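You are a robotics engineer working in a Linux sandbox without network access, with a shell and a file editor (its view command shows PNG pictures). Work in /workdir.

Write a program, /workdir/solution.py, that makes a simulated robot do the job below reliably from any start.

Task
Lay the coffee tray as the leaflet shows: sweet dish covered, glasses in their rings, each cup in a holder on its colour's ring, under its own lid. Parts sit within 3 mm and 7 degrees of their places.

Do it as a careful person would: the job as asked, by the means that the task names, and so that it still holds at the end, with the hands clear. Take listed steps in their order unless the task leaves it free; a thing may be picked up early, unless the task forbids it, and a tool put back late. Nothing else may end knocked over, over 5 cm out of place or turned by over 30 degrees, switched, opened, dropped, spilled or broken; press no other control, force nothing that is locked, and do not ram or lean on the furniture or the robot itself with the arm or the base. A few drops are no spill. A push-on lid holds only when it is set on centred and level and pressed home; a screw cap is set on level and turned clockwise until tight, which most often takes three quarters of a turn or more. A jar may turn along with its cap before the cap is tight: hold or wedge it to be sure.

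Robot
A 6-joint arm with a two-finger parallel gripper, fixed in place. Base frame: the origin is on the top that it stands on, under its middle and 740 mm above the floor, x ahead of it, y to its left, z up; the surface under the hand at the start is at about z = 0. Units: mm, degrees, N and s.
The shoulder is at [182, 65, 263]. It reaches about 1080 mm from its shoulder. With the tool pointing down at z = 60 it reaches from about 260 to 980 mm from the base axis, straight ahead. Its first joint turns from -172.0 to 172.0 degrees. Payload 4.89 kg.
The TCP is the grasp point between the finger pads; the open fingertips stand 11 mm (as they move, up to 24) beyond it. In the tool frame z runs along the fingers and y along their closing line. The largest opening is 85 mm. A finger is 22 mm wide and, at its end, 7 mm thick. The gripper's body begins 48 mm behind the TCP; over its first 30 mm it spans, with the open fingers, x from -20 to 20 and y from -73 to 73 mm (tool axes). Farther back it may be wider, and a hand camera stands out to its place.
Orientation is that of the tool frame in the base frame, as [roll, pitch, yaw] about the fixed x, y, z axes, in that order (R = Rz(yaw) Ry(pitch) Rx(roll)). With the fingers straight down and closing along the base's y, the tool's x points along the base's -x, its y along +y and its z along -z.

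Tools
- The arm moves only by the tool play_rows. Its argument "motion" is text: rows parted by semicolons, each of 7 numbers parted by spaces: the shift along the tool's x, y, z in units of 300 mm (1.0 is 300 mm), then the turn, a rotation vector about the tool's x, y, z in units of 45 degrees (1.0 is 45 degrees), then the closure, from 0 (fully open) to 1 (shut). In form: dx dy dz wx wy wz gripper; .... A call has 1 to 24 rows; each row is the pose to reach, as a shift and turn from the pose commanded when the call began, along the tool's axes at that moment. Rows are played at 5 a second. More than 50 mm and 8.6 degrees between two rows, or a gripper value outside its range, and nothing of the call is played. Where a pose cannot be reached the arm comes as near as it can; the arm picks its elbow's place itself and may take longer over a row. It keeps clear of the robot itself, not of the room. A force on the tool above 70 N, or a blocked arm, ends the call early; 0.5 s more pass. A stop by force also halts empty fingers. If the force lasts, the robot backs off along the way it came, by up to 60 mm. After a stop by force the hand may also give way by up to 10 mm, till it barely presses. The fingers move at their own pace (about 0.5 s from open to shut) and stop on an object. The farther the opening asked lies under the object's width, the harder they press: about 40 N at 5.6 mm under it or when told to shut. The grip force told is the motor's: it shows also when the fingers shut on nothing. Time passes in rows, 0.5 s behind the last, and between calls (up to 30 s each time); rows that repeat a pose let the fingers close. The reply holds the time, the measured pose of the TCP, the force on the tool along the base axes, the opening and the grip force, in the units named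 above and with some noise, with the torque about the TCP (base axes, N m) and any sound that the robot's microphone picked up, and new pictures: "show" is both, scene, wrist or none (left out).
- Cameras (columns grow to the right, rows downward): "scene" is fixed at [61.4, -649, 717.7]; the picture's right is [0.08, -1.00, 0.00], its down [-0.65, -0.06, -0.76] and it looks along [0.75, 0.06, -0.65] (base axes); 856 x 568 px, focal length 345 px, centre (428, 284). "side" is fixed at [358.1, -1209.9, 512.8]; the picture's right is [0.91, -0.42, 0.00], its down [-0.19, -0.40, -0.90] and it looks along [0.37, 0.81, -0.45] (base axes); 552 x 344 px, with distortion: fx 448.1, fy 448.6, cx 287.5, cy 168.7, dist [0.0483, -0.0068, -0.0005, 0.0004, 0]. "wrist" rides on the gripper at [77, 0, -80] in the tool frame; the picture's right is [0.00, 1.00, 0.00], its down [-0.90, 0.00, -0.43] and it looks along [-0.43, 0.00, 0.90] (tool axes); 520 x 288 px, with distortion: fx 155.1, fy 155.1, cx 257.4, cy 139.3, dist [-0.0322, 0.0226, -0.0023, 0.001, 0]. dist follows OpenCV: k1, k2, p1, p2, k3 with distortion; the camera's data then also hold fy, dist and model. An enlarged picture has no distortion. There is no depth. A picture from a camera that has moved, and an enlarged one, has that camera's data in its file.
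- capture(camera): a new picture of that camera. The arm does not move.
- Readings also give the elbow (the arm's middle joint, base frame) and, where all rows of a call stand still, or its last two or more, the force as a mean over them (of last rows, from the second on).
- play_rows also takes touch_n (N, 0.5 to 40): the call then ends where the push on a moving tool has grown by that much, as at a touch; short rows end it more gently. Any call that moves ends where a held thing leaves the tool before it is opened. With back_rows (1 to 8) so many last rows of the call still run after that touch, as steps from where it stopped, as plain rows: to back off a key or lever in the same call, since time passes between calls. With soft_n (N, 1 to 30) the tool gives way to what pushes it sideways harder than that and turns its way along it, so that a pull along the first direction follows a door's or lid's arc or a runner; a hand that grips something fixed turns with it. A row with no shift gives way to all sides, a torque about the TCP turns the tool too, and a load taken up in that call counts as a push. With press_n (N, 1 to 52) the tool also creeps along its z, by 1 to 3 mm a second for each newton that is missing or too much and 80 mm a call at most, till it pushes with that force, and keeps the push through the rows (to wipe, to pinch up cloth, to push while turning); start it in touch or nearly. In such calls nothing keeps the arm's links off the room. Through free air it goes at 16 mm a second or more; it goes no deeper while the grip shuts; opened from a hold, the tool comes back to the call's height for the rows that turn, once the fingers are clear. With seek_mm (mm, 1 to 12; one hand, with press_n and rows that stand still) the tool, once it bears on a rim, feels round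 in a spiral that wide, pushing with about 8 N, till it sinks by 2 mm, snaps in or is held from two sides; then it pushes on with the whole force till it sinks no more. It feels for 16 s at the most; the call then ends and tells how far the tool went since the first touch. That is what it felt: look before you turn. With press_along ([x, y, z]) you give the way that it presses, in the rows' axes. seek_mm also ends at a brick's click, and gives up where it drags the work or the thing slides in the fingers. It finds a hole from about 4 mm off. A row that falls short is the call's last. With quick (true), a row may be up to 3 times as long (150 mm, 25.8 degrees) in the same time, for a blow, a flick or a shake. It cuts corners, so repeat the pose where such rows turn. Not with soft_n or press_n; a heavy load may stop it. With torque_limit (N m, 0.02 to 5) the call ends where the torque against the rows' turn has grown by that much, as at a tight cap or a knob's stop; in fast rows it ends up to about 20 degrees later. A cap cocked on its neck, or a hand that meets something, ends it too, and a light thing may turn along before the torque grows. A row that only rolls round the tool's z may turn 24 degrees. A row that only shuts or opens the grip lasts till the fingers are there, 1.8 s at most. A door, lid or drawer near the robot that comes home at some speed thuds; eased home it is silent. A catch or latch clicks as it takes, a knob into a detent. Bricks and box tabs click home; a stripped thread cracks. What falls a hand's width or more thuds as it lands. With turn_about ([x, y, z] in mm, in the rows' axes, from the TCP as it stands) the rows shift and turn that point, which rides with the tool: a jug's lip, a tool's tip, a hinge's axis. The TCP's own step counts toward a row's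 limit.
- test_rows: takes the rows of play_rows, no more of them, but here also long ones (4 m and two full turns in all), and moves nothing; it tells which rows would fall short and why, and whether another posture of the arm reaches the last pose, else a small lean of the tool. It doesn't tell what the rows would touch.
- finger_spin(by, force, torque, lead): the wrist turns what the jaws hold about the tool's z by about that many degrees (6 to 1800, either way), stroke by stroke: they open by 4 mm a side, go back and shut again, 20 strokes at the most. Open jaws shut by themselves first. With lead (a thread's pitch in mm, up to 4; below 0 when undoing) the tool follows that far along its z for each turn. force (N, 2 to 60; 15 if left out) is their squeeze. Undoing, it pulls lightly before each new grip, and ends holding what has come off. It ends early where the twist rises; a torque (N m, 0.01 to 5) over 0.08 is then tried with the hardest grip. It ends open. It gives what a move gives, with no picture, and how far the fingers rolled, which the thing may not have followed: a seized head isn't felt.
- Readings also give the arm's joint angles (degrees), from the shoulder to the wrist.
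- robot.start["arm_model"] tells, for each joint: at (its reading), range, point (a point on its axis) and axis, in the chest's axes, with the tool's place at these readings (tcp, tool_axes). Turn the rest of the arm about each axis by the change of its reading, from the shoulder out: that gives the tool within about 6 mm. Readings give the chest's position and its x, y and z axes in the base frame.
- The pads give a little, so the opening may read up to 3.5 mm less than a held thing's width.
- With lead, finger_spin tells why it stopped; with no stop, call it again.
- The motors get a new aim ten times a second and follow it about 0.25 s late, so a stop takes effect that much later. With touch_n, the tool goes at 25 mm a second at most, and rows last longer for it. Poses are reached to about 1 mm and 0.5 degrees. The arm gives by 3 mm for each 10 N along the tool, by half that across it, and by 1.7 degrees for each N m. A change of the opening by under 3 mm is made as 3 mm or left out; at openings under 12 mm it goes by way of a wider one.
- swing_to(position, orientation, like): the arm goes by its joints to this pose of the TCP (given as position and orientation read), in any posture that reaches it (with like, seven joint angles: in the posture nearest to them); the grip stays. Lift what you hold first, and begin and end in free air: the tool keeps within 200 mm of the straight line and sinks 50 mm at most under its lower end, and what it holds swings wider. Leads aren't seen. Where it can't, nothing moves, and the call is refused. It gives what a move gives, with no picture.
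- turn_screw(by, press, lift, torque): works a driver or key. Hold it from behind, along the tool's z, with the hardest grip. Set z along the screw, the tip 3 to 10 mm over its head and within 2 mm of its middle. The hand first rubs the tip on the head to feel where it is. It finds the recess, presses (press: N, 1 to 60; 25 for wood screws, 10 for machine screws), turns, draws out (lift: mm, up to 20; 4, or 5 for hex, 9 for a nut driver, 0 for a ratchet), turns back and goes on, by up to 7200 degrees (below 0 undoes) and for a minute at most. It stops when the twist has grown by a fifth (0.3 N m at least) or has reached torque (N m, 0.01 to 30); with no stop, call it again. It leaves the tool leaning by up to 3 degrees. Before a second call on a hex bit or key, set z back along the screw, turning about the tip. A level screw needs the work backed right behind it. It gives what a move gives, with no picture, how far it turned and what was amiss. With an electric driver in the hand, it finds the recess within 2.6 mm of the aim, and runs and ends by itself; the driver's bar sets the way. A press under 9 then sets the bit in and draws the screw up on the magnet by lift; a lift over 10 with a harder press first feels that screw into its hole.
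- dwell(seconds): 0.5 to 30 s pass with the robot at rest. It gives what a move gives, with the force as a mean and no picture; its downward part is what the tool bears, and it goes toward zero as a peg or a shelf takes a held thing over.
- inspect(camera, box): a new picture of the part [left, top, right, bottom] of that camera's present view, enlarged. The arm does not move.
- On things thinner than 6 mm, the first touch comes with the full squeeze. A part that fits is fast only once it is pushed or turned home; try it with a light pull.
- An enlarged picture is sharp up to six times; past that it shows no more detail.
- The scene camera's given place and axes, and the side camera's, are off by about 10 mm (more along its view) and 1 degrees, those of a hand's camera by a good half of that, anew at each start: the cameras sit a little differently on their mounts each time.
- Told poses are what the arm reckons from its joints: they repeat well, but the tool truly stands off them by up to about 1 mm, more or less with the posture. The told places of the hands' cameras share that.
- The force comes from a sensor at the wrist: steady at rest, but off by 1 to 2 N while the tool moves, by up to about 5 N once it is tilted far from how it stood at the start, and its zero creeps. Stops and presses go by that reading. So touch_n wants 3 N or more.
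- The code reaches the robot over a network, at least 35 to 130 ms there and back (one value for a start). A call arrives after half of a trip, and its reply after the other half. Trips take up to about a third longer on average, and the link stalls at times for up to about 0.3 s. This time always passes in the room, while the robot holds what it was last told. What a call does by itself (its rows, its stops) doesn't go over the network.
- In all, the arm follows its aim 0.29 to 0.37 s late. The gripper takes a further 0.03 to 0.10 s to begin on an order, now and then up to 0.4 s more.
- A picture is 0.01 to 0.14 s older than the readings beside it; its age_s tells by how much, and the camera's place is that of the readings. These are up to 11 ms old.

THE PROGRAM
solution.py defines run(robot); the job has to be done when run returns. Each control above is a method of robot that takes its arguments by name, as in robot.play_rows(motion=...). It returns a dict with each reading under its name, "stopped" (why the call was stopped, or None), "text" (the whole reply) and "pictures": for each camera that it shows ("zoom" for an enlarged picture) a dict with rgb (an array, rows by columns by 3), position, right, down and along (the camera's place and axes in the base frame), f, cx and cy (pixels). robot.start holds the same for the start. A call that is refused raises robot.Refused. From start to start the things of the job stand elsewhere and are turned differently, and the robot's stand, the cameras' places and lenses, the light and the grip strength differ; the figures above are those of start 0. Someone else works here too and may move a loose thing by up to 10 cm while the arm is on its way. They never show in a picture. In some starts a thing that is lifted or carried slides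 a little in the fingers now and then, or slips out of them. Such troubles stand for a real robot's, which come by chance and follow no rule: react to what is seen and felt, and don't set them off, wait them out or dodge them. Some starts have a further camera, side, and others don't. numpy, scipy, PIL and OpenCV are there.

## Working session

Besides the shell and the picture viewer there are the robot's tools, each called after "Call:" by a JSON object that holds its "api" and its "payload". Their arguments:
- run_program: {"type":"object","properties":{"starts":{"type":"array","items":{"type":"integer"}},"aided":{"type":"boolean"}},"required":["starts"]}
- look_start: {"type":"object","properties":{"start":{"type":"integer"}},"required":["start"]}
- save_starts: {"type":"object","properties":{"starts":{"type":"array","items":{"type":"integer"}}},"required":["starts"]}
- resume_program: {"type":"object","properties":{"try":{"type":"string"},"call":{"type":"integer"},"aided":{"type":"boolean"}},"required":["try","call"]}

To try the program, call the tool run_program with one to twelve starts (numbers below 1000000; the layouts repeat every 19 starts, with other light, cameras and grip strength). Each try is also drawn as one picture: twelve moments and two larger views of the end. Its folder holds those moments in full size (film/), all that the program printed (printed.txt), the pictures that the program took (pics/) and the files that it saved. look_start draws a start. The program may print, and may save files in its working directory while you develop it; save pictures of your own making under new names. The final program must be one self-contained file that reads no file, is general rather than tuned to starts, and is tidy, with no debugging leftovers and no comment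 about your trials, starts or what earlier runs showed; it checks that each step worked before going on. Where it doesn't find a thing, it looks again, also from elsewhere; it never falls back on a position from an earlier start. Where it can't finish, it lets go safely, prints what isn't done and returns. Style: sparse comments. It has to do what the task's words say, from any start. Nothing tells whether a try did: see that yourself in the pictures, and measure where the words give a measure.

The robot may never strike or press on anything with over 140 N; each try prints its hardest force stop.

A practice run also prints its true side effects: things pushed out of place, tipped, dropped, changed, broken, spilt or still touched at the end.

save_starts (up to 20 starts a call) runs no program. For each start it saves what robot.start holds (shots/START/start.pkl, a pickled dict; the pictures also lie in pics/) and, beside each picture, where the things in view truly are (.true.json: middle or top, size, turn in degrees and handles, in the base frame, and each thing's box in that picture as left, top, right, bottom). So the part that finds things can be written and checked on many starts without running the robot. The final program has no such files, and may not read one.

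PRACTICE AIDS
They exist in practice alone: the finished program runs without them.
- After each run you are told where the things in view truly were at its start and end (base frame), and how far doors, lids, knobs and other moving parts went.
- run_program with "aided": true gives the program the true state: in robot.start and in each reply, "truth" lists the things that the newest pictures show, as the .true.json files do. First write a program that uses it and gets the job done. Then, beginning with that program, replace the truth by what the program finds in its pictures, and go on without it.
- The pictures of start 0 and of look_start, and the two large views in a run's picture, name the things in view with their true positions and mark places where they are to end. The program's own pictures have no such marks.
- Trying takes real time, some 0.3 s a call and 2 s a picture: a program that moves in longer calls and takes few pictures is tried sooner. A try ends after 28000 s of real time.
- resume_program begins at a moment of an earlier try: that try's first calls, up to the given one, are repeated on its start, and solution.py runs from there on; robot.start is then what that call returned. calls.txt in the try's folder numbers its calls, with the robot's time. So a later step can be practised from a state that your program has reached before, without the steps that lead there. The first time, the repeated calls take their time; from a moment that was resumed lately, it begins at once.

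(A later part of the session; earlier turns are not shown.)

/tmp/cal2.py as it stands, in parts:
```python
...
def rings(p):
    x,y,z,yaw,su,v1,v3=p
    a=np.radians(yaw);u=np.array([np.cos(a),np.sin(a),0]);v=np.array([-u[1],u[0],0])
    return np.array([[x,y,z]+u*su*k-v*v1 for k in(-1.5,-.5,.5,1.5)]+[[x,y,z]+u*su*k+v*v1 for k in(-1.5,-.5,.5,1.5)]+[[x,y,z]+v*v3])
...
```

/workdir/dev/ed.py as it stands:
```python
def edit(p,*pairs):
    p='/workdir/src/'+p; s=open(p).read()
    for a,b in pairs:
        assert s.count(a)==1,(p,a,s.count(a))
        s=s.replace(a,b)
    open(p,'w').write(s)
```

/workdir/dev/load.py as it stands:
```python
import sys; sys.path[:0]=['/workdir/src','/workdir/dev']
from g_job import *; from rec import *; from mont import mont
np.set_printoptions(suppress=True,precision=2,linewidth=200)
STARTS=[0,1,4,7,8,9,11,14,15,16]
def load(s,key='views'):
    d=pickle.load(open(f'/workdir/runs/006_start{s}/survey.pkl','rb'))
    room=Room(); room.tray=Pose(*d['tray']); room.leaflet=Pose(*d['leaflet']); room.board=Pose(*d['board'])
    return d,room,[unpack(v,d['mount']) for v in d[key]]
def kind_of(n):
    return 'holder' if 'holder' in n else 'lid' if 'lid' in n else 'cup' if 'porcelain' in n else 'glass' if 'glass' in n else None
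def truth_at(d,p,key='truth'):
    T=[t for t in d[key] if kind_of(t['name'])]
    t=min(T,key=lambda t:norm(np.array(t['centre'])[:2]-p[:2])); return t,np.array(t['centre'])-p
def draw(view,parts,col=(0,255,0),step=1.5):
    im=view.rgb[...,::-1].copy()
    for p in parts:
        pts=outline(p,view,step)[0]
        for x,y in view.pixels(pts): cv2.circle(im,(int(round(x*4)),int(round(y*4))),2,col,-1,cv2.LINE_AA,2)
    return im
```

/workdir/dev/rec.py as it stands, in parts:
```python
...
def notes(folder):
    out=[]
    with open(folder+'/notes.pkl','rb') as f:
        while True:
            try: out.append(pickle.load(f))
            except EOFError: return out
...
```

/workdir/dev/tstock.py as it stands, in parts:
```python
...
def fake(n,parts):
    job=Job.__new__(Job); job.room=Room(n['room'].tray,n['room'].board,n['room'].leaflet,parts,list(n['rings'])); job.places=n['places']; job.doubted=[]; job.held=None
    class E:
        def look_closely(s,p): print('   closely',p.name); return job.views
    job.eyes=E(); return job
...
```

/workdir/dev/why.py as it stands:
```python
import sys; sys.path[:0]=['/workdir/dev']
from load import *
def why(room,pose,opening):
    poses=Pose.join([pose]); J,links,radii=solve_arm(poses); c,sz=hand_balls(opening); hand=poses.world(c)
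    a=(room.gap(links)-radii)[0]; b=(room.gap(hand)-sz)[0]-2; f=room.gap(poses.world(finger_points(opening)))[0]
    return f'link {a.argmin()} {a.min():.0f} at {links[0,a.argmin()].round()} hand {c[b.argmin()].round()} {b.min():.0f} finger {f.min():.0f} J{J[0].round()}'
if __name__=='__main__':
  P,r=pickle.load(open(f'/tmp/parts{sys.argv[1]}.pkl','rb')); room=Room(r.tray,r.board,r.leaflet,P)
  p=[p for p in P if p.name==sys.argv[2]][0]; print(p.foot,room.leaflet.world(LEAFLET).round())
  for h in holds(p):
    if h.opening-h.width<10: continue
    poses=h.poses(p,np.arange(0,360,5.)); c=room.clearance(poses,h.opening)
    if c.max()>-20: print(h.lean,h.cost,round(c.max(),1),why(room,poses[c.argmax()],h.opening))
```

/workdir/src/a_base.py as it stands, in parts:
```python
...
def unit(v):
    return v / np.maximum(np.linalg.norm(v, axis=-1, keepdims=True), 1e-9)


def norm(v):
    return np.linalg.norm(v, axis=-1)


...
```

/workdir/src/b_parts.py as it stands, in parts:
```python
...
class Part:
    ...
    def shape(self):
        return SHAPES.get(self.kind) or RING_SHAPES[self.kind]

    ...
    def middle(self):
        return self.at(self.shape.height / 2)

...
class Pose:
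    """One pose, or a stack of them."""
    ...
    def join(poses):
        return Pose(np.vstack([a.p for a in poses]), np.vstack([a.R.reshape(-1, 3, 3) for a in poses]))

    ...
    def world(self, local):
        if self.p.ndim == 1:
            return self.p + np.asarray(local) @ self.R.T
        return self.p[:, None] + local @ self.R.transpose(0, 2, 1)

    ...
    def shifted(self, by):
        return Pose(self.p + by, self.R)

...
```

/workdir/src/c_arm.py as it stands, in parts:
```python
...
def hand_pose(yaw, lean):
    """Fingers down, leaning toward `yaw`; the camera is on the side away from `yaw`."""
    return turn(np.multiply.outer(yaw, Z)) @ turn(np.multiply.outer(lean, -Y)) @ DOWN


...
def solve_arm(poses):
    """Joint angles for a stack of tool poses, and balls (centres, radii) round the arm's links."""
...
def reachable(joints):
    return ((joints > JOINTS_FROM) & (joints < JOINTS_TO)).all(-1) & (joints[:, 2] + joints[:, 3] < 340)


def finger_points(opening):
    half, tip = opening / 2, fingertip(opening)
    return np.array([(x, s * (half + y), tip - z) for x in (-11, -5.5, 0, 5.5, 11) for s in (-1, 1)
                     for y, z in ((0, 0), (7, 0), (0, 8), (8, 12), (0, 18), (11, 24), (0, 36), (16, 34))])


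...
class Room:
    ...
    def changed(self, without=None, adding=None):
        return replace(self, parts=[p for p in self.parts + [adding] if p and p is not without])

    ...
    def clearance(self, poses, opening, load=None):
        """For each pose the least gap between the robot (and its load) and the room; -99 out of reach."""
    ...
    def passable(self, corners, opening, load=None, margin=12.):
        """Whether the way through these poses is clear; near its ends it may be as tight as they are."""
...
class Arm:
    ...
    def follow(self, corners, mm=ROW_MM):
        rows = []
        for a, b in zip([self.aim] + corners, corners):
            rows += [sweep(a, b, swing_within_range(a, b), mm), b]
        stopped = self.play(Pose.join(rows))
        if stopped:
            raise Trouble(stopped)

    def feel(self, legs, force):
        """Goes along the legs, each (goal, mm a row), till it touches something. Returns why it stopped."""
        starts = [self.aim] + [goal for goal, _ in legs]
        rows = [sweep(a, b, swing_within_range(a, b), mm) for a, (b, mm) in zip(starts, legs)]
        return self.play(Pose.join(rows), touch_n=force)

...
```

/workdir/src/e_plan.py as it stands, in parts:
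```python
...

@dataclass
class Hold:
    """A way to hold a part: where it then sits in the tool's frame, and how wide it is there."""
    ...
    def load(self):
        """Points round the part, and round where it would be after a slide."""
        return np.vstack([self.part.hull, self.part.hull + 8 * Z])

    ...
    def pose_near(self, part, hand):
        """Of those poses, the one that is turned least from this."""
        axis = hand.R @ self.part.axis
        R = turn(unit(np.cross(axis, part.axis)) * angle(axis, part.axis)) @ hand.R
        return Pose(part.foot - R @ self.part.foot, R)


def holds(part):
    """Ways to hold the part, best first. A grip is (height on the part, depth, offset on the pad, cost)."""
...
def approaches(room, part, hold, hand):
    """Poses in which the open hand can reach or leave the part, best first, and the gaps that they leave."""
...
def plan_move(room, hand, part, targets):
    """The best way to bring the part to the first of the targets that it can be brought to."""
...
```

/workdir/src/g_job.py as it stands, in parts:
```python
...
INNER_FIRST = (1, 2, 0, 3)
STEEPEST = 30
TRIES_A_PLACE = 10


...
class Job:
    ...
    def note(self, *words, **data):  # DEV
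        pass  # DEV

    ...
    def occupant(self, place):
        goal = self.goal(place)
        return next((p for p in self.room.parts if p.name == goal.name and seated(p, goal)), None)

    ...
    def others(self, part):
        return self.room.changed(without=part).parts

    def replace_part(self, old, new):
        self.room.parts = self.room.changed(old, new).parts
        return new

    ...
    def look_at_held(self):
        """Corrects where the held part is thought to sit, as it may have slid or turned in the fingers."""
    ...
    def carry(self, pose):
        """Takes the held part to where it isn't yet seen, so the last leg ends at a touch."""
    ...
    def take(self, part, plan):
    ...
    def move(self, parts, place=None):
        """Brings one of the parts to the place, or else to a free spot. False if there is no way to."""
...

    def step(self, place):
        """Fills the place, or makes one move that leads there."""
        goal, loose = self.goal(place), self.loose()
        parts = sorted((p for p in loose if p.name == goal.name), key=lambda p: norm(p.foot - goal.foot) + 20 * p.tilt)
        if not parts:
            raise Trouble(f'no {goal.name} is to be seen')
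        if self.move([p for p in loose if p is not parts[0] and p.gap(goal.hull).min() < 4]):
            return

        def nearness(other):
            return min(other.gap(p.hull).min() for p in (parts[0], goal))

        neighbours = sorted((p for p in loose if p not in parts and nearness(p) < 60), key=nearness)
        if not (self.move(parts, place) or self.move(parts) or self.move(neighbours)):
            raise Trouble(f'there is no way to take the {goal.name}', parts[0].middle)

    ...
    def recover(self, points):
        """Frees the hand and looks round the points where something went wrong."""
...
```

Call:
{"api": "run_program", "payload": {"starts": [31,32,36,37]}}

```text
start 31: the program ran to its end; ended at 666 s after 486 calls; force stops 0; side effects: none; picture: runs/029_start31/film.png
truly, at the start (base frame, mm): coffee tray middle [619.0, -279.0, 19.0], turned 45.0 degrees; cup holder middle [329.0, -387.0, 35.0], turned 21.0 degrees; blue porcelain cup middle [883.0, -132.0, 36.0], turned -63.0 degrees; blue cup lid middle [399.0, -489.0, 34.0], turned 45.0 degrees; small water glass middle [496.0, -498.0, 45.0], turned 176.0 degrees; cup holder middle [979.0, -169.0, 35.0], turned -144.0 degrees; red porcelain cup middle [595.0, -532.0, 36.0], turned -166.0 degrees; red cup lid middle [861.0, -269.0, 34.0], turned -42.0 degrees; small water glass middle [438.0, -669.0, 45.0], turned 154.0 degrees; cup holder middle [338.0, -550.0, 35.0], turned 45.0 degrees; green porcelain cup middle [765.0, 7.0, 36.0], turned 53.0 degrees; green cup lid middle [429.0, -573.0, 34.0], turned -163.0 degrees; small water glass middle [704.0, -57.0, 45.0], turned 45.0 degrees; cup holder middle [768.0, -120.0, 35.0], turned 45.0 degrees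; yellow porcelain cup middle [523.0, -629.0, 36.0], turned -75.0 degrees; yellow cup lid middle [872.0, -29.0, 34.0], turned -44.0 degrees
truly, at the end (base frame, mm): coffee tray middle [619.0, -280.0, 19.0], turned 45.0 degrees; cup holder middle [584.0, -404.0, 39.0], turned 43.0 degrees; blue porcelain cup middle [584.0, -404.0, 53.0], turned -90.0 degrees; blue cup lid middle [584.0, -405.0, 93.0], turned 65.0 degrees; small water glass middle [542.0, -256.0, 49.0], turned -169.0 degrees; cup holder middle [691.0, -298.0, 39.0], turned 171.0 degrees; red porcelain cup middle [637.0, -351.0, 53.0], turned -151.0 degrees; red cup lid middle [637.0, -350.0, 93.0], turned -59.0 degrees; small water glass middle [491.0, -310.0, 49.0], turned 177.0 degrees; cup holder middle [743.0, -245.0, 39.0], turned 90.0 degrees; green porcelain cup middle [691.0, -299.0, 53.0], turned 31.0 degrees; green cup lid middle [690.0, -298.0, 93.0], turned -133.0 degrees; small water glass middle [596.0, -203.0, 49.0], turned 97.0 degrees; cup holder middle [638.0, -351.0, 39.0], turned 37.0 degrees; yellow porcelain cup middle [743.0, -245.0, 53.0], turned -45.0 degrees; yellow cup lid middle [744.0, -246.0, 93.0], turned -66.0 degrees
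stopped in row 12: the held thing left the tool; the commanded pose is now the measured one
the holder slipped out
the tray is laid
real 728

start 32: the program ran to its end; ended at 629 s after 461 calls; force stops 0; side effects: none; picture: runs/029_start32/film.png
truly, at the start (base frame, mm): coffee tray middle [654.0, -315.0, 19.0], turned 45.0 degrees; cup holder middle [431.0, -400.0, 35.0], turned 45.0 degrees; blue porcelain cup middle [868.0, -337.0, 36.0], turned -130.0 degrees; blue cup lid middle [541.0, -655.0, 34.0], turned 30.0 degrees; small water glass middle [361.0, -491.0, 45.0], turned 3.0 degrees; cup holder middle [1051.0, -160.0, 35.0], turned -176.0 degrees; red porcelain cup middle [470.0, -506.0, 36.0], turned 176.0 degrees; red cup lid middle [880.0, -230.0, 34.0], turned 73.0 degrees; small water glass middle [279.0, -525.0, 45.0], turned -49.0 degrees; cup holder middle [396.0, -560.0, 35.0], turned -132.0 degrees; green porcelain cup middle [938.0, -36.0, 36.0], turned 92.0 degrees; green cup lid middle [437.0, -649.0, 34.0], turned 45.0 degrees; small water glass middle [740.0, -92.0, 45.0], turned 45.0 degrees; cup holder middle [815.0, -163.0, 35.0], turned -25.0 degrees; yellow porcelain cup middle [680.0, -540.0, 36.0], turned -24.0 degrees; yellow cup lid middle [788.0, 4.0, 34.0], turned 65.0 degrees
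truly, at the end (base frame, mm): coffee tray middle [654.0, -315.0, 19.0], turned 45.0 degrees; cup holder middle [673.0, -386.0, 39.0], turned 76.0 degrees; blue porcelain cup middle [619.0, -440.0, 53.0], turned -145.0 degrees; blue cup lid middle [620.0, -440.0, 93.0], turned 45.0 degrees; small water glass middle [631.0, -239.0, 49.0], turned 100.0 degrees; cup holder middle [780.0, -280.0, 39.0], turned -125.0 degrees; red porcelain cup middle [673.0, -386.0, 53.0], turned -161.0 degrees; red cup lid middle [673.0, -386.0, 93.0], turned 58.0 degrees; small water glass middle [526.0, -345.0, 49.0], turned -19.0 degrees; cup holder middle [620.0, -440.0, 39.0], turned -110.0 degrees; green porcelain cup middle [727.0, -334.0, 53.0], turned 70.0 degrees; green cup lid middle [726.0, -334.0, 93.0], turned 75.0 degrees; small water glass middle [578.0, -291.0, 49.0], turned 23.0 degrees; cup holder middle [726.0, -334.0, 39.0], turned -92.0 degrees; yellow porcelain cup middle [780.0, -280.0, 53.0], turned -2.0 degrees; yellow cup lid middle [780.0, -280.0, 93.0], turned 43.0 degrees
the tray is laid
real 706

start 36: the program ran to its end; ended at 733 s after 514 calls; force stops 0; side effects: none; picture: runs/029_start36/film.png
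truly, at the start (base frame, mm): coffee tray middle [654.0, -244.0, 19.0], turned 45.0 degrees; cup holder middle [364.0, -349.0, 35.0], turned -89.0 degrees; blue porcelain cup middle [800.0, 40.0, 36.0], turned 45.0 degrees; blue cup lid middle [486.0, -497.0, 34.0], turned -4.0 degrees; small water glass middle [473.0, -394.0, 45.0], turned 142.0 degrees; cup holder middle [875.0, -255.0, 35.0], turned -15.0 degrees; red porcelain cup middle [627.0, -503.0, 36.0], turned 179.0 degrees; red cup lid middle [929.0, 20.0, 34.0], turned -46.0 degrees; small water glass middle [310.0, -451.0, 45.0], turned 45.0 degrees; cup holder middle [564.0, -578.0, 35.0], turned -5.0 degrees; green porcelain cup middle [861.0, -29.0, 36.0], turned -92.0 degrees; green cup lid middle [459.0, -622.0, 34.0], turned -87.0 degrees; small water glass middle [740.0, -21.0, 45.0], turned 45.0 degrees; cup holder middle [803.0, -85.0, 35.0], turned 45.0 degrees; yellow porcelain cup middle [419.0, -539.0, 36.0], turned 46.0 degrees; yellow cup lid middle [1004.0, -112.0, 34.0], turned -133.0 degrees
truly, at the end (base frame, mm): coffee tray middle [654.0, -244.0, 19.0], turned 45.0 degrees; cup holder middle [780.0, -210.0, 39.0], turned -92.0 degrees; blue porcelain cup middle [620.0, -370.0, 53.0], turned 2.0 degrees; blue cup lid middle [621.0, -371.0, 93.0], turned 11.0 degrees; small water glass middle [578.0, -221.0, 49.0], turned 168.0 degrees; cup holder middle [672.0, -317.0, 39.0], turned -14.0 degrees; red porcelain cup middle [673.0, -317.0, 53.0], turned -166.0 degrees; red cup lid middle [672.0, -318.0, 93.0], turned -83.0 degrees; small water glass middle [525.0, -274.0, 49.0], turned 75.0 degrees; cup holder middle [619.0, -370.0, 39.0], turned 9.0 degrees; green porcelain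 cup middle [726.0, -263.0, 53.0], turned -114.0 degrees; green cup lid middle [728.0, -262.0, 93.0], turned -50.0 degrees; small water glass middle [630.0, -169.0, 49.0], turned 83.0 degrees; cup holder middle [726.0, -263.0, 39.0], turned -15.0 degrees; yellow porcelain cup middle [780.0, -210.0, 53.0], turned 91.0 degrees; yellow cup lid middle [780.0, -210.0, 93.0], turned -148.0 degrees
stopped in row 6: the held thing left the tool; the commanded pose is now the measured one
the dish slipped out
stopped in row 5: the held thing left the tool; the commanded pose is now the measured one
the holder slipped out
the tray is laid
real 786

start 37: the program ran to its end; ended at 705 s after 487 calls; force stops 0; side effects: none; picture: runs/029_start37/film.png
truly, at the start (base frame, mm): coffee tray middle [619.0, -209.0, 19.0], turned 45.0 degrees; cup holder middle [396.0, -294.0, 35.0], turned 45.0 degrees; blue porcelain cup middle [892.0, -163.0, 36.0], turned 136.0 degrees; blue cup lid middle [380.0, -413.0, 34.0], turned -159.0 degrees; small water glass middle [479.0, -371.0, 45.0], turned -129.0 degrees; cup holder middle [815.0, -267.0, 35.0], turned -49.0 degrees; red porcelain cup middle [689.0, -352.0, 36.0], turned 131.0 degrees; red cup lid middle [866.0, -66.0, 34.0], turned -154.0 degrees; small water glass middle [315.0, -343.0, 45.0], turned 113.0 degrees; cup holder middle [338.0, -479.0, 35.0], turned 45.0 degrees; green porcelain cup middle [855.0, 128.0, 36.0], turned 150.0 degrees; green cup lid middle [397.0, -578.0, 34.0], turned -34.0 degrees; small water glass middle [704.0, 14.0, 45.0], turned 45.0 degrees; cup holder middle [768.0, -50.0, 35.0], turned 45.0 degrees; yellow porcelain cup middle [553.0, -509.0, 36.0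], turned 99.0 degrees; yellow cup lid middle [1018.0, -53.0, 34.0], turned -158.0 degrees
truly, at the end (base frame, mm): coffee tray middle [619.0, -209.0, 19.0], turned 45.0 degrees; cup holder middle [584.0, -334.0, 39.0], turned 69.0 degrees; blue porcelain cup middle [584.0, -334.0, 53.0], turned 113.0 degrees; blue cup lid middle [584.0, -333.0, 93.0], turned -137.0 degrees; small water glass middle [542.0, -185.0, 49.0], turned -107.0 degrees; cup holder middle [637.0, -280.0, 39.0], turned -55.0 degrees; red porcelain cup middle [637.0, -281.0, 53.0], turned 130.0 degrees; red cup lid middle [637.0, -281.0, 93.0], turned -176.0 degrees; small water glass middle [489.0, -238.0, 49.0], turned 143.0 degrees; cup holder middle [743.0, -174.0, 39.0], turned 90.0 degrees; green porcelain cup middle [690.0, -227.0, 53.0], turned 121.0 degrees; green cup lid middle [691.0, -228.0, 93.0], turned 1.0 degrees; small water glass middle [595.0, -132.0, 49.0], turned -40.0 degrees; cup holder middle [690.0, -228.0, 39.0], turned 127.0 degrees; yellow porcelain cup middle [744.0, -175.0, 53.0], turned 128.0 degrees; yellow cup lid middle [743.0, -175.0, 93.0], turned -173.0 degrees
stopped in row 4: the held thing left the tool; the commanded pose is now the measured one
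the holder slipped out
the tray is laid
real 778
```

```bash
cd /workdir && grep -n '^!!' runs/029_*/log.txt | cut -c1-220; grep -A13 'MOVE .* lid' runs/029_start36/log.txt | grep -v refit | cut -c1-120; grep -n -E '^(MOVE|stock|TROUBLE)' runs/029_start36/log.txt | cut -c1-130 | head -8
```

```text
runs/029_start31/log.txt:118:!! 227 stopped in row 12: the held thing left the tool; the commanded pose is now the measured one [699.7, -297.4, 116.0] [0.1, -0.3, 0.3] 47.2
runs/029_start36/log.txt:27:!! 80 stopped in row 6: the held thing left the tool; the commanded pose is now the measured one [589.8, -367.6, 126.4] [0.4, -0.6, 0.2] 50.5
runs/029_start36/log.txt:163:!! 291 stopped in row 5: the held thing left the tool; the commanded pose is now the measured one [425.5, -339.1, 150.7] [0.1, -0.4, 0.7] 46.5
runs/029_start37/log.txt:131:!! 248 stopped in row 4: the held thing left the tool; the commanded pose is now the measured one [443.5, -307.3, 113.7] [-0.9, 0.2, -0.2] 44.9
MOVE red lid [928.8 19.3 12.0] 0.00 lean 0.00 cost 0.00 True #413 t581
look red lid [-1.2 -0.6 0.0] 0.00 0.62 #415 t584
look red lid [-0.2 -0.4 0.0] 0.00 0.56 #418 t588
grip 13.80 13.50 26.70 [0.4 0.0 0.5] #421 t593
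held [0.3 0.9 -0.0] 0.50 free [0.9 0.5 -1.3] 1.20 0.54 #426 t606
seat red cup [-0.0 -0.6 0.0] 0.64 #427 t606
held [-0.1 -0.2 0.0] 0.48 free [0.9 -0.1 -2.1] 0.35 0.56 #430 t612
touch True [-0.8 -0.4 -0.9] [-0.4 0.2 1.3] #430 t612
look red lid [0.3 -0.1 0.0] 0.00 0.54 #434 t618

MOVE green lid [458.7 -622.9 12.0] 0.00 lean 0.00 cost 0.00 True #434 t618
look green lid [-0.7 1.6 0.0] 0.00 0.62 #436 t621
look green lid [-0.3 0.3 0.0] 0.00 0.60 #439 t624
grip 13.80 13.50 27.20 [0.7 -0.1 0.7] #442 t628
held [0.5 1.4 0.0] 0.55 free [0.4 1.1 -0.4] 0.77 0.56 #447 t637
seat green cup [0.3 -0.5 0.0] 0.64 #448 t637
held [-0.0 0.2 0.0] 0.58 free [0.4 0.0 -0.8] 0.35 0.59 #451 t643
touch True [0.5 0.5 0.1] [0.4 0.2 0.7] #451 t643
look green lid [0.7 0.4 0.0] 0.00 0.58 #455 t648

MOVE blue lid [484.4 -497.9 12.0] 0.00 lean 0.00 cost 0.00 True #455 t648
look blue lid [0.3 1.0 0.0] 0.00 0.67 #457 t651
look blue lid [-0.2 0.3 0.0] 0.00 0.63 #460 t653
grip 13.80 13.50 26.80 [0.0 -0.6 0.5] #463 t658
held [0.5 1.3 -0.0] 0.62 free [0.7 1.2 -0.6] 0.50 0.63 #468 t667
seat blue cup [-0.2 -0.9 0.0] 0.64 #469 t667
held [-0.1 -0.2 0.0] 0.59 free [0.4 -0.6 -0.7] 0.93 0.60 #472 t673
touch True [0.6 -0.9 0.1] [0.8 0.2 0.8] #472 t673
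look blue lid [0.9 0.1 0.0] 0.00 0.60 #476 t678

MOVE yellow lid [1003.9 -113.7 12.0] 0.00 lean 14.00 cost 2.00 True #476 t678
look yellow lid [0.6 0.4 0.0] 0.00 0.63 #478 t681
look yellow lid [0.6 0.6 0.0] 0.00 0.60 #481 t684
grip 13.80 13.50 27.00 [0.5 0.4 1.4] #484 t689
held [0.2 -0.3 0.0] 0.53 free [1.5 -0.4 -0.1] 3.24 0.56 #489 t699
seat yellow cup [1.5 -0.7 0.0] 0.57 #490 t699
held [-0.4 0.3 0.0] 0.54 free [1.0 0.1 -0.9] 2.27 0.58 #493 t705
touch True [1.0 -0.0 -0.5] [1.3 0.6 2.2] #493 t705
look yellow lid [-1.3 -0.1 0.0] 0.00 0.55 #497 t710
19:stock 18 {} #70 t68
21:MOVE dish [557.9 -456.9 12.0] 0.00 lean 0.00 cost 0.00 True #70 t68
28:TROUBLE stopped in row 6: the held thing left the tool; the commanded pose is now the measured one #80 t110
38:stock 18 {} #92 t119
40:MOVE dish [557.3 -451.0 12.0] 0.00 lean 0.00 cost 0.00 True #92 t119
53:MOVE cover [988.1 -28.1 12.0] 0.00 lean 7.00 cost 1.00 True #113 t150
66:MOVE glass [471.7 -393.7 12.0] 0.00 lean 0.00 cost 0.00 True #134 t185
79:MOVE glass [738.2 -22.4 12.0] 0.00 lean 0.00 cost 0.00 True #155 t212
```

View /workdir/runs/029_start36/film.png

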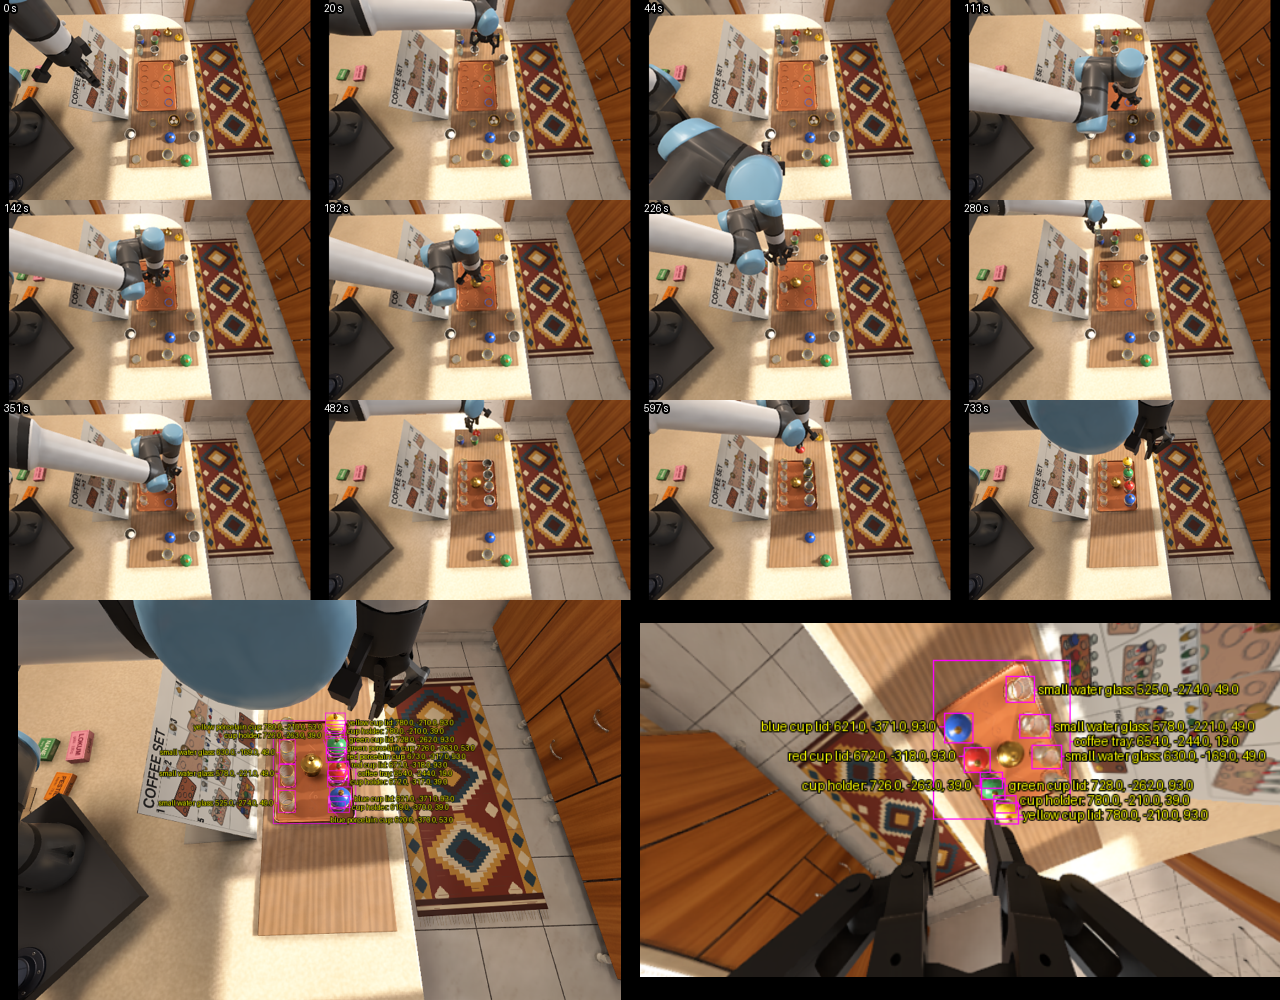

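```bash
cd /workdir && cat > dev/toff.py <<'E'
import sys; sys.path[:0]=['/workdir/dev']
from load import *
from tstock import fake
import glob
for r in sys.argv[1:]:
    n=notes(r)[-1]; job=fake(n,n['room'].parts); out={}
    for pl in job.places:
        p=job.occupant(pl)
        if p: out.setdefault(pl.kind,[]).append(norm((p.middle-job.room.rings[pl.ring].foot)[:2]))
    dr=np.array([r_.foot for r_ in n['rings']])-job.room.tray.world(RINGS*[1,1,0])
    print(r[5:],' '.join(f"{k} {' '.join('%.1f'%x for x in v)} |" for k,v in out.items()),'rings',norm(dr).max().round(1))
E
python dev/toff.py runs/029_* runs/028_* runs/026_start1[45]
```

```text
029_start31 dish 0.9 | cover 0.9 | glass 0.7 0.8 0.7 0.1 | holder 0.7 0.3 1.1 0.6 | cup 0.7 0.4 0.9 1.0 | lid 1.4 1.3 0.2 0.2 | rings 0.8
029_start32 dish 0.9 | cover 0.7 | glass 0.2 0.2 0.9 0.6 | holder 0.6 0.5 0.5 0.6 | cup 0.8 1.7 0.4 1.4 | lid 0.7 0.9 0.6 1.3 | rings 0.8
029_start36 dish 1.1 | cover 1.7 | glass 0.7 0.7 0.6 0.4 | holder 0.9 0.7 0.6 1.3 | cup 1.4 0.7 1.0 2.7 | lid 1.3 1.5 2.4 1.9 | rings 0.9
029_start37 dish 0.7 | cover 0.5 | glass 0.9 0.5 0.5 0.7 | holder 0.8 1.0 0.6 1.0 | cup 1.2 0.3 0.5 0.9 | lid 1.0 0.8 0.3 0.5 | rings 0.7
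028_start22 dish 0.2 | glass 0.8 0.4 0.7 0.8 | holder 0.1 0.7 0.5 0.2 | cup 0.5 0.2 0.6 0.4 | lid 0.6 0.7 0.9 0.4 | rings 1.0
028_start24 dish 0.9 | cover 1.1 | glass 0.9 0.6 0.6 1.0 | holder 0.3 0.8 1.1 0.8 | cup 1.2 0.9 1.2 1.4 | lid 0.8 0.5 1.9 | rings 0.7
028_start25 dish 0.2 | cover 1.0 | glass 0.7 0.5 0.5 1.1 | holder 0.8 0.1 1.1 0.1 | cup 0.4 0.4 1.3 1.0 | lid 0.9 0.6 0.3 0.4 | rings 0.7
028_start29 dish 0.4 | cover 0.9 | glass 0.8 0.2 0.3 0.7 | holder 0.9 0.4 1.1 0.7 | cup 0.2 1.5 1.1 0.4 | lid 0.6 1.7 1.2 0.9 | rings 0.5
026_start14 dish 0.5 | cover 0.6 | glass 1.0 0.4 0.6 0.8 | holder 0.6 0.8 0.3 0.9 | cup 0.5 1.0 0.0 1.4 | lid 0.5 1.1 0.4 0.8 | rings 0.7
026_start15 dish 1.5 | cover 0.5 | glass 0.2 1.1 0.8 0.9 | holder 0.7 0.6 0.6 0.7 | cup 0.5 1.0 0.3 0.5 | lid 1.4 0.7 0.5 0.4 | rings 0.9
```

```bash
cd /workdir && cat > dev/tfar.py <<'E'
import sys; sys.path[:0]=['/workdir/dev']
from why import *
import glob
def best(room,p,steep=180):
    b=(-99,None)
    for h in holds(p):
        if h.opening-h.width<10 or abs(h.lean)>steep: continue
        poses=h.poses(p,np.arange(0,360,7.5)); J,links,radii=solve_arm(poses); ok=reachable(J)&(room.clearance(poses,h.opening)>-60)
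        fing=room.gap(poses.world(finger_points(h.opening))).min(1)>1.5
        c=np.where(ok&fing,(room.gap(links,100,8)-radii).min(1),-99)
        if c.max()>b[0]: b=(c.max().round(1),h.lean,h.cost)
    return b
if __name__=='__main__':
  for r in sorted(glob.glob('runs/02[1689]_*')+glob.glob('runs/018*')):
    try:
        with open(r+'/notes.pkl','rb') as f: n=pickle.load(f)
    except Exception as e: print(r,e); continue
    room=n['room']; room.rings=[]; out=[]
    for p in room.parts:
        if norm(p.foot)>1030:
            bare=replace(room,parts=[p]); out.append(f"{p.name} r{norm(p.foot):.0f} t{p.tilt:.0f} {best(bare,p)}")
    print(r[5:],'layout',int(r.split('start')[1])%19,'; '.join(out).replace('np.float64',''))
E
python dev/tfar.py
```

```text
runs/018_start0 [Errno 2] No such file or directory: 'runs/018_start0/notes.pkl'
runs/018_start1 [Errno 2] No such file or directory: 'runs/018_start1/notes.pkl'
runs/018_start2 [Errno 2] No such file or directory: 'runs/018_start2/notes.pkl'
runs/018_start4 [Errno 2] No such file or directory: 'runs/018_start4/notes.pkl'
runs/018_start7 [Errno 2] No such file or directory: 'runs/018_start7/notes.pkl'
021_start1 layout 1 
021_start11 layout 11 cover r1076 t0 ((19.8), (42.0), (7.5))
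021_start8 layout 8 yellow lid r1076 t0 ((27.1), (-42.0), (8.0)); cover r1038 t0 ((56.2), (35.0), (6.5))
021_start9 layout 9 dish r1056 t0 ((4.5), (42.0), (11.0))
026_start14 layout 14 cover r1033 t0 ((58.6), (35.0), (6.5))
026_start15 layout 15 holder r1046 t0 ((59.7), (35.0), (10.0)); cover r1096 t0 ((2.1), (42.0), (7.5))
026_start16 layout 16 cover r1046 t0 ((58.4), (35.0), (6.5))
026_start30 layout 11 
028_start22 layout 3 green cup r1041 t0 ((65.8), (-35.0), (10.5)); cover r1114 t0 ((-24.6), (49.0), (8.5))
028_start24 layout 5 
028_start25 layout 6 yellow lid r1058 t0 ((42.9), (35.0), (10.0))
028_start29 layout 10 
029_start31 layout 12 
029_start32 layout 13 holder r1062 t0 ((38.1), (35.0), (10.0))
029_start36 layout 17 
029_start37 layout 18 
```

```bash
cd /workdir && python - <<'E'
import sys,re; sys.path[:0]=['dev']
from ed import edit
edit('e_plan.py',
('''@dataclass
class Plan:''','''def within_reach(room, part, hand):
    alone = replace(room, parts=[part])
    return any(approaches(alone, part, hold, hand) for hold in holds(part))


def rakes(glass, part):
    """Places for a glass, held aslant, in which its foot hangs just behind the part's top."""
    outward = unit(part.middle * [1, 1, 0])
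    hull = part.hull
    for slant in np.radians([30, 40, 50]):
        height = hull[:, 2].max() - 12 + glass.shape.outer[1, 0] * np.sin(slant)
        rake = replace(glass, foot=np.r_[part.middle[:2], height], axis=np.cos(slant) * Z - np.sin(slant) * outward)
        behind = next(d for d in range(100, -1, -1) if not d or rake.gap(hull - d * outward).min() < 5)
        yield replace(rake, foot=rake.foot + behind * outward)


@dataclass
class Plan:'''))
edit('g_job.py',
('''    def step(self, place):''','''    def draw_in(self, part):
        """Draws a part that is out of reach nearer, with the foot of a glass. False if there is no need or way to."""
        arm, room = self.arm, self.room
        stroke = -RAKE_STROKE * unit(part.middle * [1, 1, 0])
        if within_reach(room, part, arm.aim) or any(p.gap(part.hull + stroke).min() < 8 for p in self.others(part)):
            return False
        for glass in sorted((p for p in room.parts if p.kind == 'glass'), key=lambda p: norm(p.foot - part.foot) + 20 * p.tilt):
            plan = plan_move(room, arm.aim, glass, ((rake, 180) for rake in rakes(glass, part)))
            way = plan and [plan.put, plan.put.shifted(stroke)]
            if way and room.changed(part).changed(glass).passable(way, plan.hold.width, plan.hold.part.hull, 3):
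                self.note('\\nMOVE', 'rake', glass.foot, plan.target.foot, plan.target.tilt, 'lean', plan.hold.lean, 'cost', plan.hold.cost)  # DEV
                self.take(glass, plan)
                self.carry(plan.put.shifted(40 * Z))
                self.look_at_held()
                behind = self.held.pose_near(plan.target, plan.put)
                arm.feel([(behind, 5.), (behind.shifted(stroke), 4.)], 5)
                self.replace_part(part, replace(part, foot=part.foot + .9 * (arm.aim.p - behind.p) * [1, 1, 0]))
                arm.follow([arm.aim.shifted(6 * unit(Z - unit(stroke))), arm.aim.shifted(50 * Z)], 10)
                self.recover([part.middle + stroke])
                return True
        return False

    def step(self, place):'''),
("self.move(parts) or self.move(neighbours)","self.move(parts) or self.draw_in(parts[0]) or self.move(neighbours)"),
("STEEPEST = 30\n","STEEPEST = 30\nRAKE_STROKE = 45.\n"))
E
cat > /tmp/w.py <<'E'
import sys; sys.path[:0]=['/workdir/dev']
from why import *
for r,name in (('028_start22','cover'),('026_start15','cover'),('021_start9','dish')):
    with open(f'runs/{r}/notes.pkl','rb') as f: n=pickle.load(f)
    room=n['room']; room.rings=[]; p=[p for p in room.parts if p.name==name][0]; hand=Pose(room.tray.p+300*Z,hand_pose(0.,0.))
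    t=time.time(); print(r,p.foot,within_reach(room,p,hand),round(time.time()-t,1))
    stroke=-45*unit(p.middle*[1,1,0]); print([(o.name,o.gap(p.hull+stroke).min()) for o in room.parts if o is not p and o.gap(p.hull+stroke).min()<30])
    for rm in (room,replace(room,parts=[o for o in room.parts if o is p or norm(o.foot-p.foot)>130])):
      g=sorted([o for o in rm.parts if o.kind=='glass'],key=lambda o:norm(o.foot-p.foot))[0]
      for rake in rakes(g,p):
        t=time.time(); pl=plan_move(rm,hand,g,[(rake,180)])
        print('  ',round(rake.tilt),rake.foot-p.foot,pl and (pl.hold.lean,pl.hold.cost,why(rm.changed(g),pl.put,40),rm.changed(p).changed(g).passable([pl.put,pl.put.shifted(stroke)],40,pl.hold.part.hull,3)),round(time.time()-t,1))
E
python /tmp/w.py
```

```text
028_start22 [1103.15 -157.06   12.  ] False 0.1
[('holder', np.float32(10.179637)), ('green cup', np.float32(12.52248))]
   30 [29.7  -4.23 42.2 ] (np.float64(14.0), np.float64(7.0), 'link 10 12 at [461. -11. 340.] hand [ 82.   0. -92.] 43 finger 39 J[-18.  79.  30. 152.  83.  -7.]', np.True_) 1.6
   40 [31.68 -4.51 44.68] (np.float64(7.0), np.float64(2.5), 'link 10 8 at [461. -14. 337.] hand [ 82.   0. -92.] 31 finger 34 J[-18.  79.  32. 157.  82. -15.]', np.True_) 0.7
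   50 [34.65 -4.93 46.83] (np.float64(0.0), np.float64(1.5), 'link 8 9 at [ 479. -129.  336.] hand [ 82.   0. -92.] 25 finger 25 J[-18.  79.  35. 164.  83. -37.]', np.True_) 0.3
   30 [29.7  -4.23 42.2 ] (np.float64(14.0), np.float64(7.0), 'link 10 12 at [461. -11. 340.] hand [ 82.   0. -92.] 62 finger 39 J[-18.  79.  30. 152.  83.  -7.]', np.True_) 1.6
   40 [31.68 -4.51 44.68] (np.float64(7.0), np.float64(2.5), 'link 10 8 at [461. -14. 337.] hand [ 82.   0. -92.] 55 finger 34 J[-18.  79.  32. 157.  82. -15.]', np.True_) 0.6
   50 [34.65 -4.93 46.83] (np.float64(0.0), np.float64(1.5), 'link 8 9 at [ 479. -129.  336.] hand [ 82.   0. -92.] 38 finger 25 J[-18.  79.  35. 164.  83. -37.]', np.True_) 0.3
026_start15 [1095.19  -24.18   12.  ] True 0.0
[]
   30 [30.99 -0.68 42.2 ] (np.float64(14.0), np.float64(2.0), 'link 8 14 at [490. -81. 343.] hand [ 82.   0. -92.] 54 finger 30 J[-11.  78.  32. 153.  79. -23.]', np.True_) 0.4
   40 [31.99 -0.71 44.68] (np.float64(0.0), np.float64(0.0), 'link 8 21 at [490. -72. 350.] hand [ 82.   0. -92.] 55 finger 24 J[-10.  77.  32. 149.  84. -31.]', np.True_) 0.1
   50 [34.99 -0.77 46.83] (np.float64(0.0), np.float64(0.0), 'link 8 21 at [488. -75. 350.] hand [ 82.   0. -92.] 34 finger 21 J[-11.  77.  41. 167.  83. -30.]', np.True_) 0.1
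   30 [30.99 -0.68 42.2 ] (np.float64(14.0), np.float64(2.0), 'link 8 14 at [490. -81. 343.] hand [ 82.   0. -92.] 54 finger 30 J[-11.  78.  32. 153.  79. -23.]', np.True_) 0.4
   40 [31.99 -0.71 44.68] (np.float64(0.0), np.float64(0.0), 'link 8 21 at [490. -72. 350.] hand [ 82.   0. -92.] 55 finger 24 J[-10.  77.  32. 149.  84. -31.]', np.True_) 0.1
   50 [34.99 -0.77 46.83] (np.float64(0.0), np.float64(0.0), 'link 8 21 at [488. -75. 350.] hand [ 82.   0. -92.] 34 finger 21 J[-11.  77.  41. 167.  83. -30.]', np.True_) 0.1
021_start9 [ 802.   -687.16   12.  ] True 0.0
[('green lid', np.float32(14.840822)), ('holder', np.float32(20.435875))]
   30 [ 42.53 -36.44  31.7 ] (np.float64(14.0), np.float64(7.0), 'link 14 8 at [289. -65. 312.] hand [ 82.   0. -92.] 25 finger 30 J[-51.  76.  38. 157.  85.   4.]', np.True_) 2.3
   40 [ 44.04 -37.74  34.18] (np.float64(0.0), np.float64(1.5), 'link 14 4 at [288. -68. 309.] hand [ 82.   0. -92.] 42 finger 21 J[-52.  77.  34. 150.  83. -42.]', np.True_) 0.8
   50 [ 47.08 -40.34  36.33] (np.float64(0.0), np.float64(1.5), 'link 14 4 at [288. -70. 310.] hand [ 82.   0. -92.] 16 finger 14 J[-53.  77.  42. 168.  81. -41.]', np.True_) 0.7
   30 [ 42.53 -36.44  31.7 ] (np.float64(14.0), np.float64(7.0), 'link 14 8 at [289. -65. 312.] hand [  7. -30. -22.] 54 finger 30 J[-51.  76.  38. 157.  85.   4.]', np.True_) 2.2
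   40 [ 44.04 -37.74  34.18] (np.float64(0.0), np.float64(1.5), 'link 14 4 at [288. -68. 309.] hand [  7.  30. -22.] 46 finger 21 J[-52.  77.  34. 150.  83. -42.]', np.True_) 0.8
   50 [ 47.08 -40.34  36.33] (np.float64(0.0), np.float64(1.5), 'link 14 4 at [288. -70. 310.] hand [  7.  30. -22.] 34 finger 14 J[-53.  77.  42. 168.  81. -41.]', np.True_) 0.7
```

```bash
cd /workdir; ls; wc -l src/*.py; cat solution.py; cat dev/rec.py
```

```text
dev
pics
runs
shots
solution.py
src
start0
   66 src/a_base.py
  235 src/b_parts.py
  286 src/c_arm.py
  248 src/d_see.py
  236 src/e_find.py
  150 src/e_plan.py
  145 src/f_eyes.py
  423 src/g_job.py
 1789 total
import sys; sys.path[:0]=['/workdir/src','/workdir/dev']
import g_job
from rec import *
def run(robot):
    t=time.time()
    robot=Rec(robot); J=g_job.Job
    def make(r):
        job=J(r); instrument(job,r); return job
    g_job.Job=make
    try: g_job.run(robot)
    finally: g_job.Job=J
    print('real',round(time.time()-t))
import pickle,time,numpy as np,cv2
class Rec:
    def __init__(s,robot):
        s.robot=robot; s.start=robot.start; s.Refused=robot.Refused; s.n=0; s.truth=robot.start.get('truth'); s.t=0; s.last=robot.start
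    def __getattr__(s,name):
        f=getattr(s.robot,name)
        def call(**k):
            r=f(**k); s.n+=1; s.truth=r.get('truth',s.truth); s.t=r.get('time',s.t)
            if 'position' in r: s.last=r
            if name=='play_rows':
                extra=[l for l in r['text'].split('\n') if not l.startswith(('time','position','orientation','wrist_force','ft_torque','grip_','joint','elbow','chest','truth','mean force','stops so far')) and 'as much as was asked' not in l and l.strip()]
                if extra: s.log('!!',s.n,' | '.join(extra)[:300],r['position'],r['wrist_force'],r['grip_width'])
            return r
        return call
    def log(s,*a): print(*a,file=open('log.txt','a'))
def pack(v):
    return dict(png=cv2.imencode('.png',v.rgb)[1],position=v.told.p,right=v.told.R[:,0],down=v.told.R[:,1],along=v.told.R[:,2],f=v.f,cx=v.centre[0]+.5,cy=v.centre[1]+.5,hand=(v.hand.p,v.hand.R) if v.hand else None,opening=v.opening)
def unpack(d,mount):
    from d_see import View,Pose
    return View(dict(d,rgb=cv2.imdecode(d['png'],1)),mount,Pose(*d['hand']) if d['hand'] else None,d['opening'])
def fmt(w):
    if isinstance(w,(float,np.floating)): return '%.2f'%w
    if isinstance(w,(np.ndarray,list)): return '['+' '.join('%.1f'%x for x in np.ravel(w))+']'
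    return str(w)
def instrument(job,robot):
    def note(*words,views=(),parts=()):
        robot.log(*[fmt(w) for w in words],f'#{robot.n} t{robot.t:.0f}')
        if views or words[0].endswith('MOVE'):
            with open('notes.pkl','ab') as f:
                pickle.dump(dict(words=words,n=robot.n,views=[pack(v) for v in views],parts=parts,room=job.room,mount=job.eyes.mount,held=job.held,rings=job.room.rings,truth=robot.truth,places=job.places),f)
    job.note=note
def notes(folder):
    out=[]
    with open(folder+'/notes.pkl','rb') as f:
        while True:
            try: out.append(pickle.load(f))
            except EOFError: return out
def revive(job,n):
    job.room.__dict__.update(n['room'].__dict__); job.eyes.mount=n['mount']; job.held=n['held']; job.room.rings=n['rings']; job.places=n['places']
def resumed(robot,folder,call):
    from g_job import Job
    robot=Rec(robot)
    robot.start=dict(robot.start,pictures={'wrist':robot.capture(camera='wrist')['pictures']['wrist']}); robot.n=call
    job=Job(robot); instrument(job,robot)
    N=notes('/workdir/runs/'+folder)
    revive(job,min(N,key=lambda n:abs(n['n']-call-.4)))
    if job.held: job.arm.opening=job.held.width-8
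    return robot,job
```

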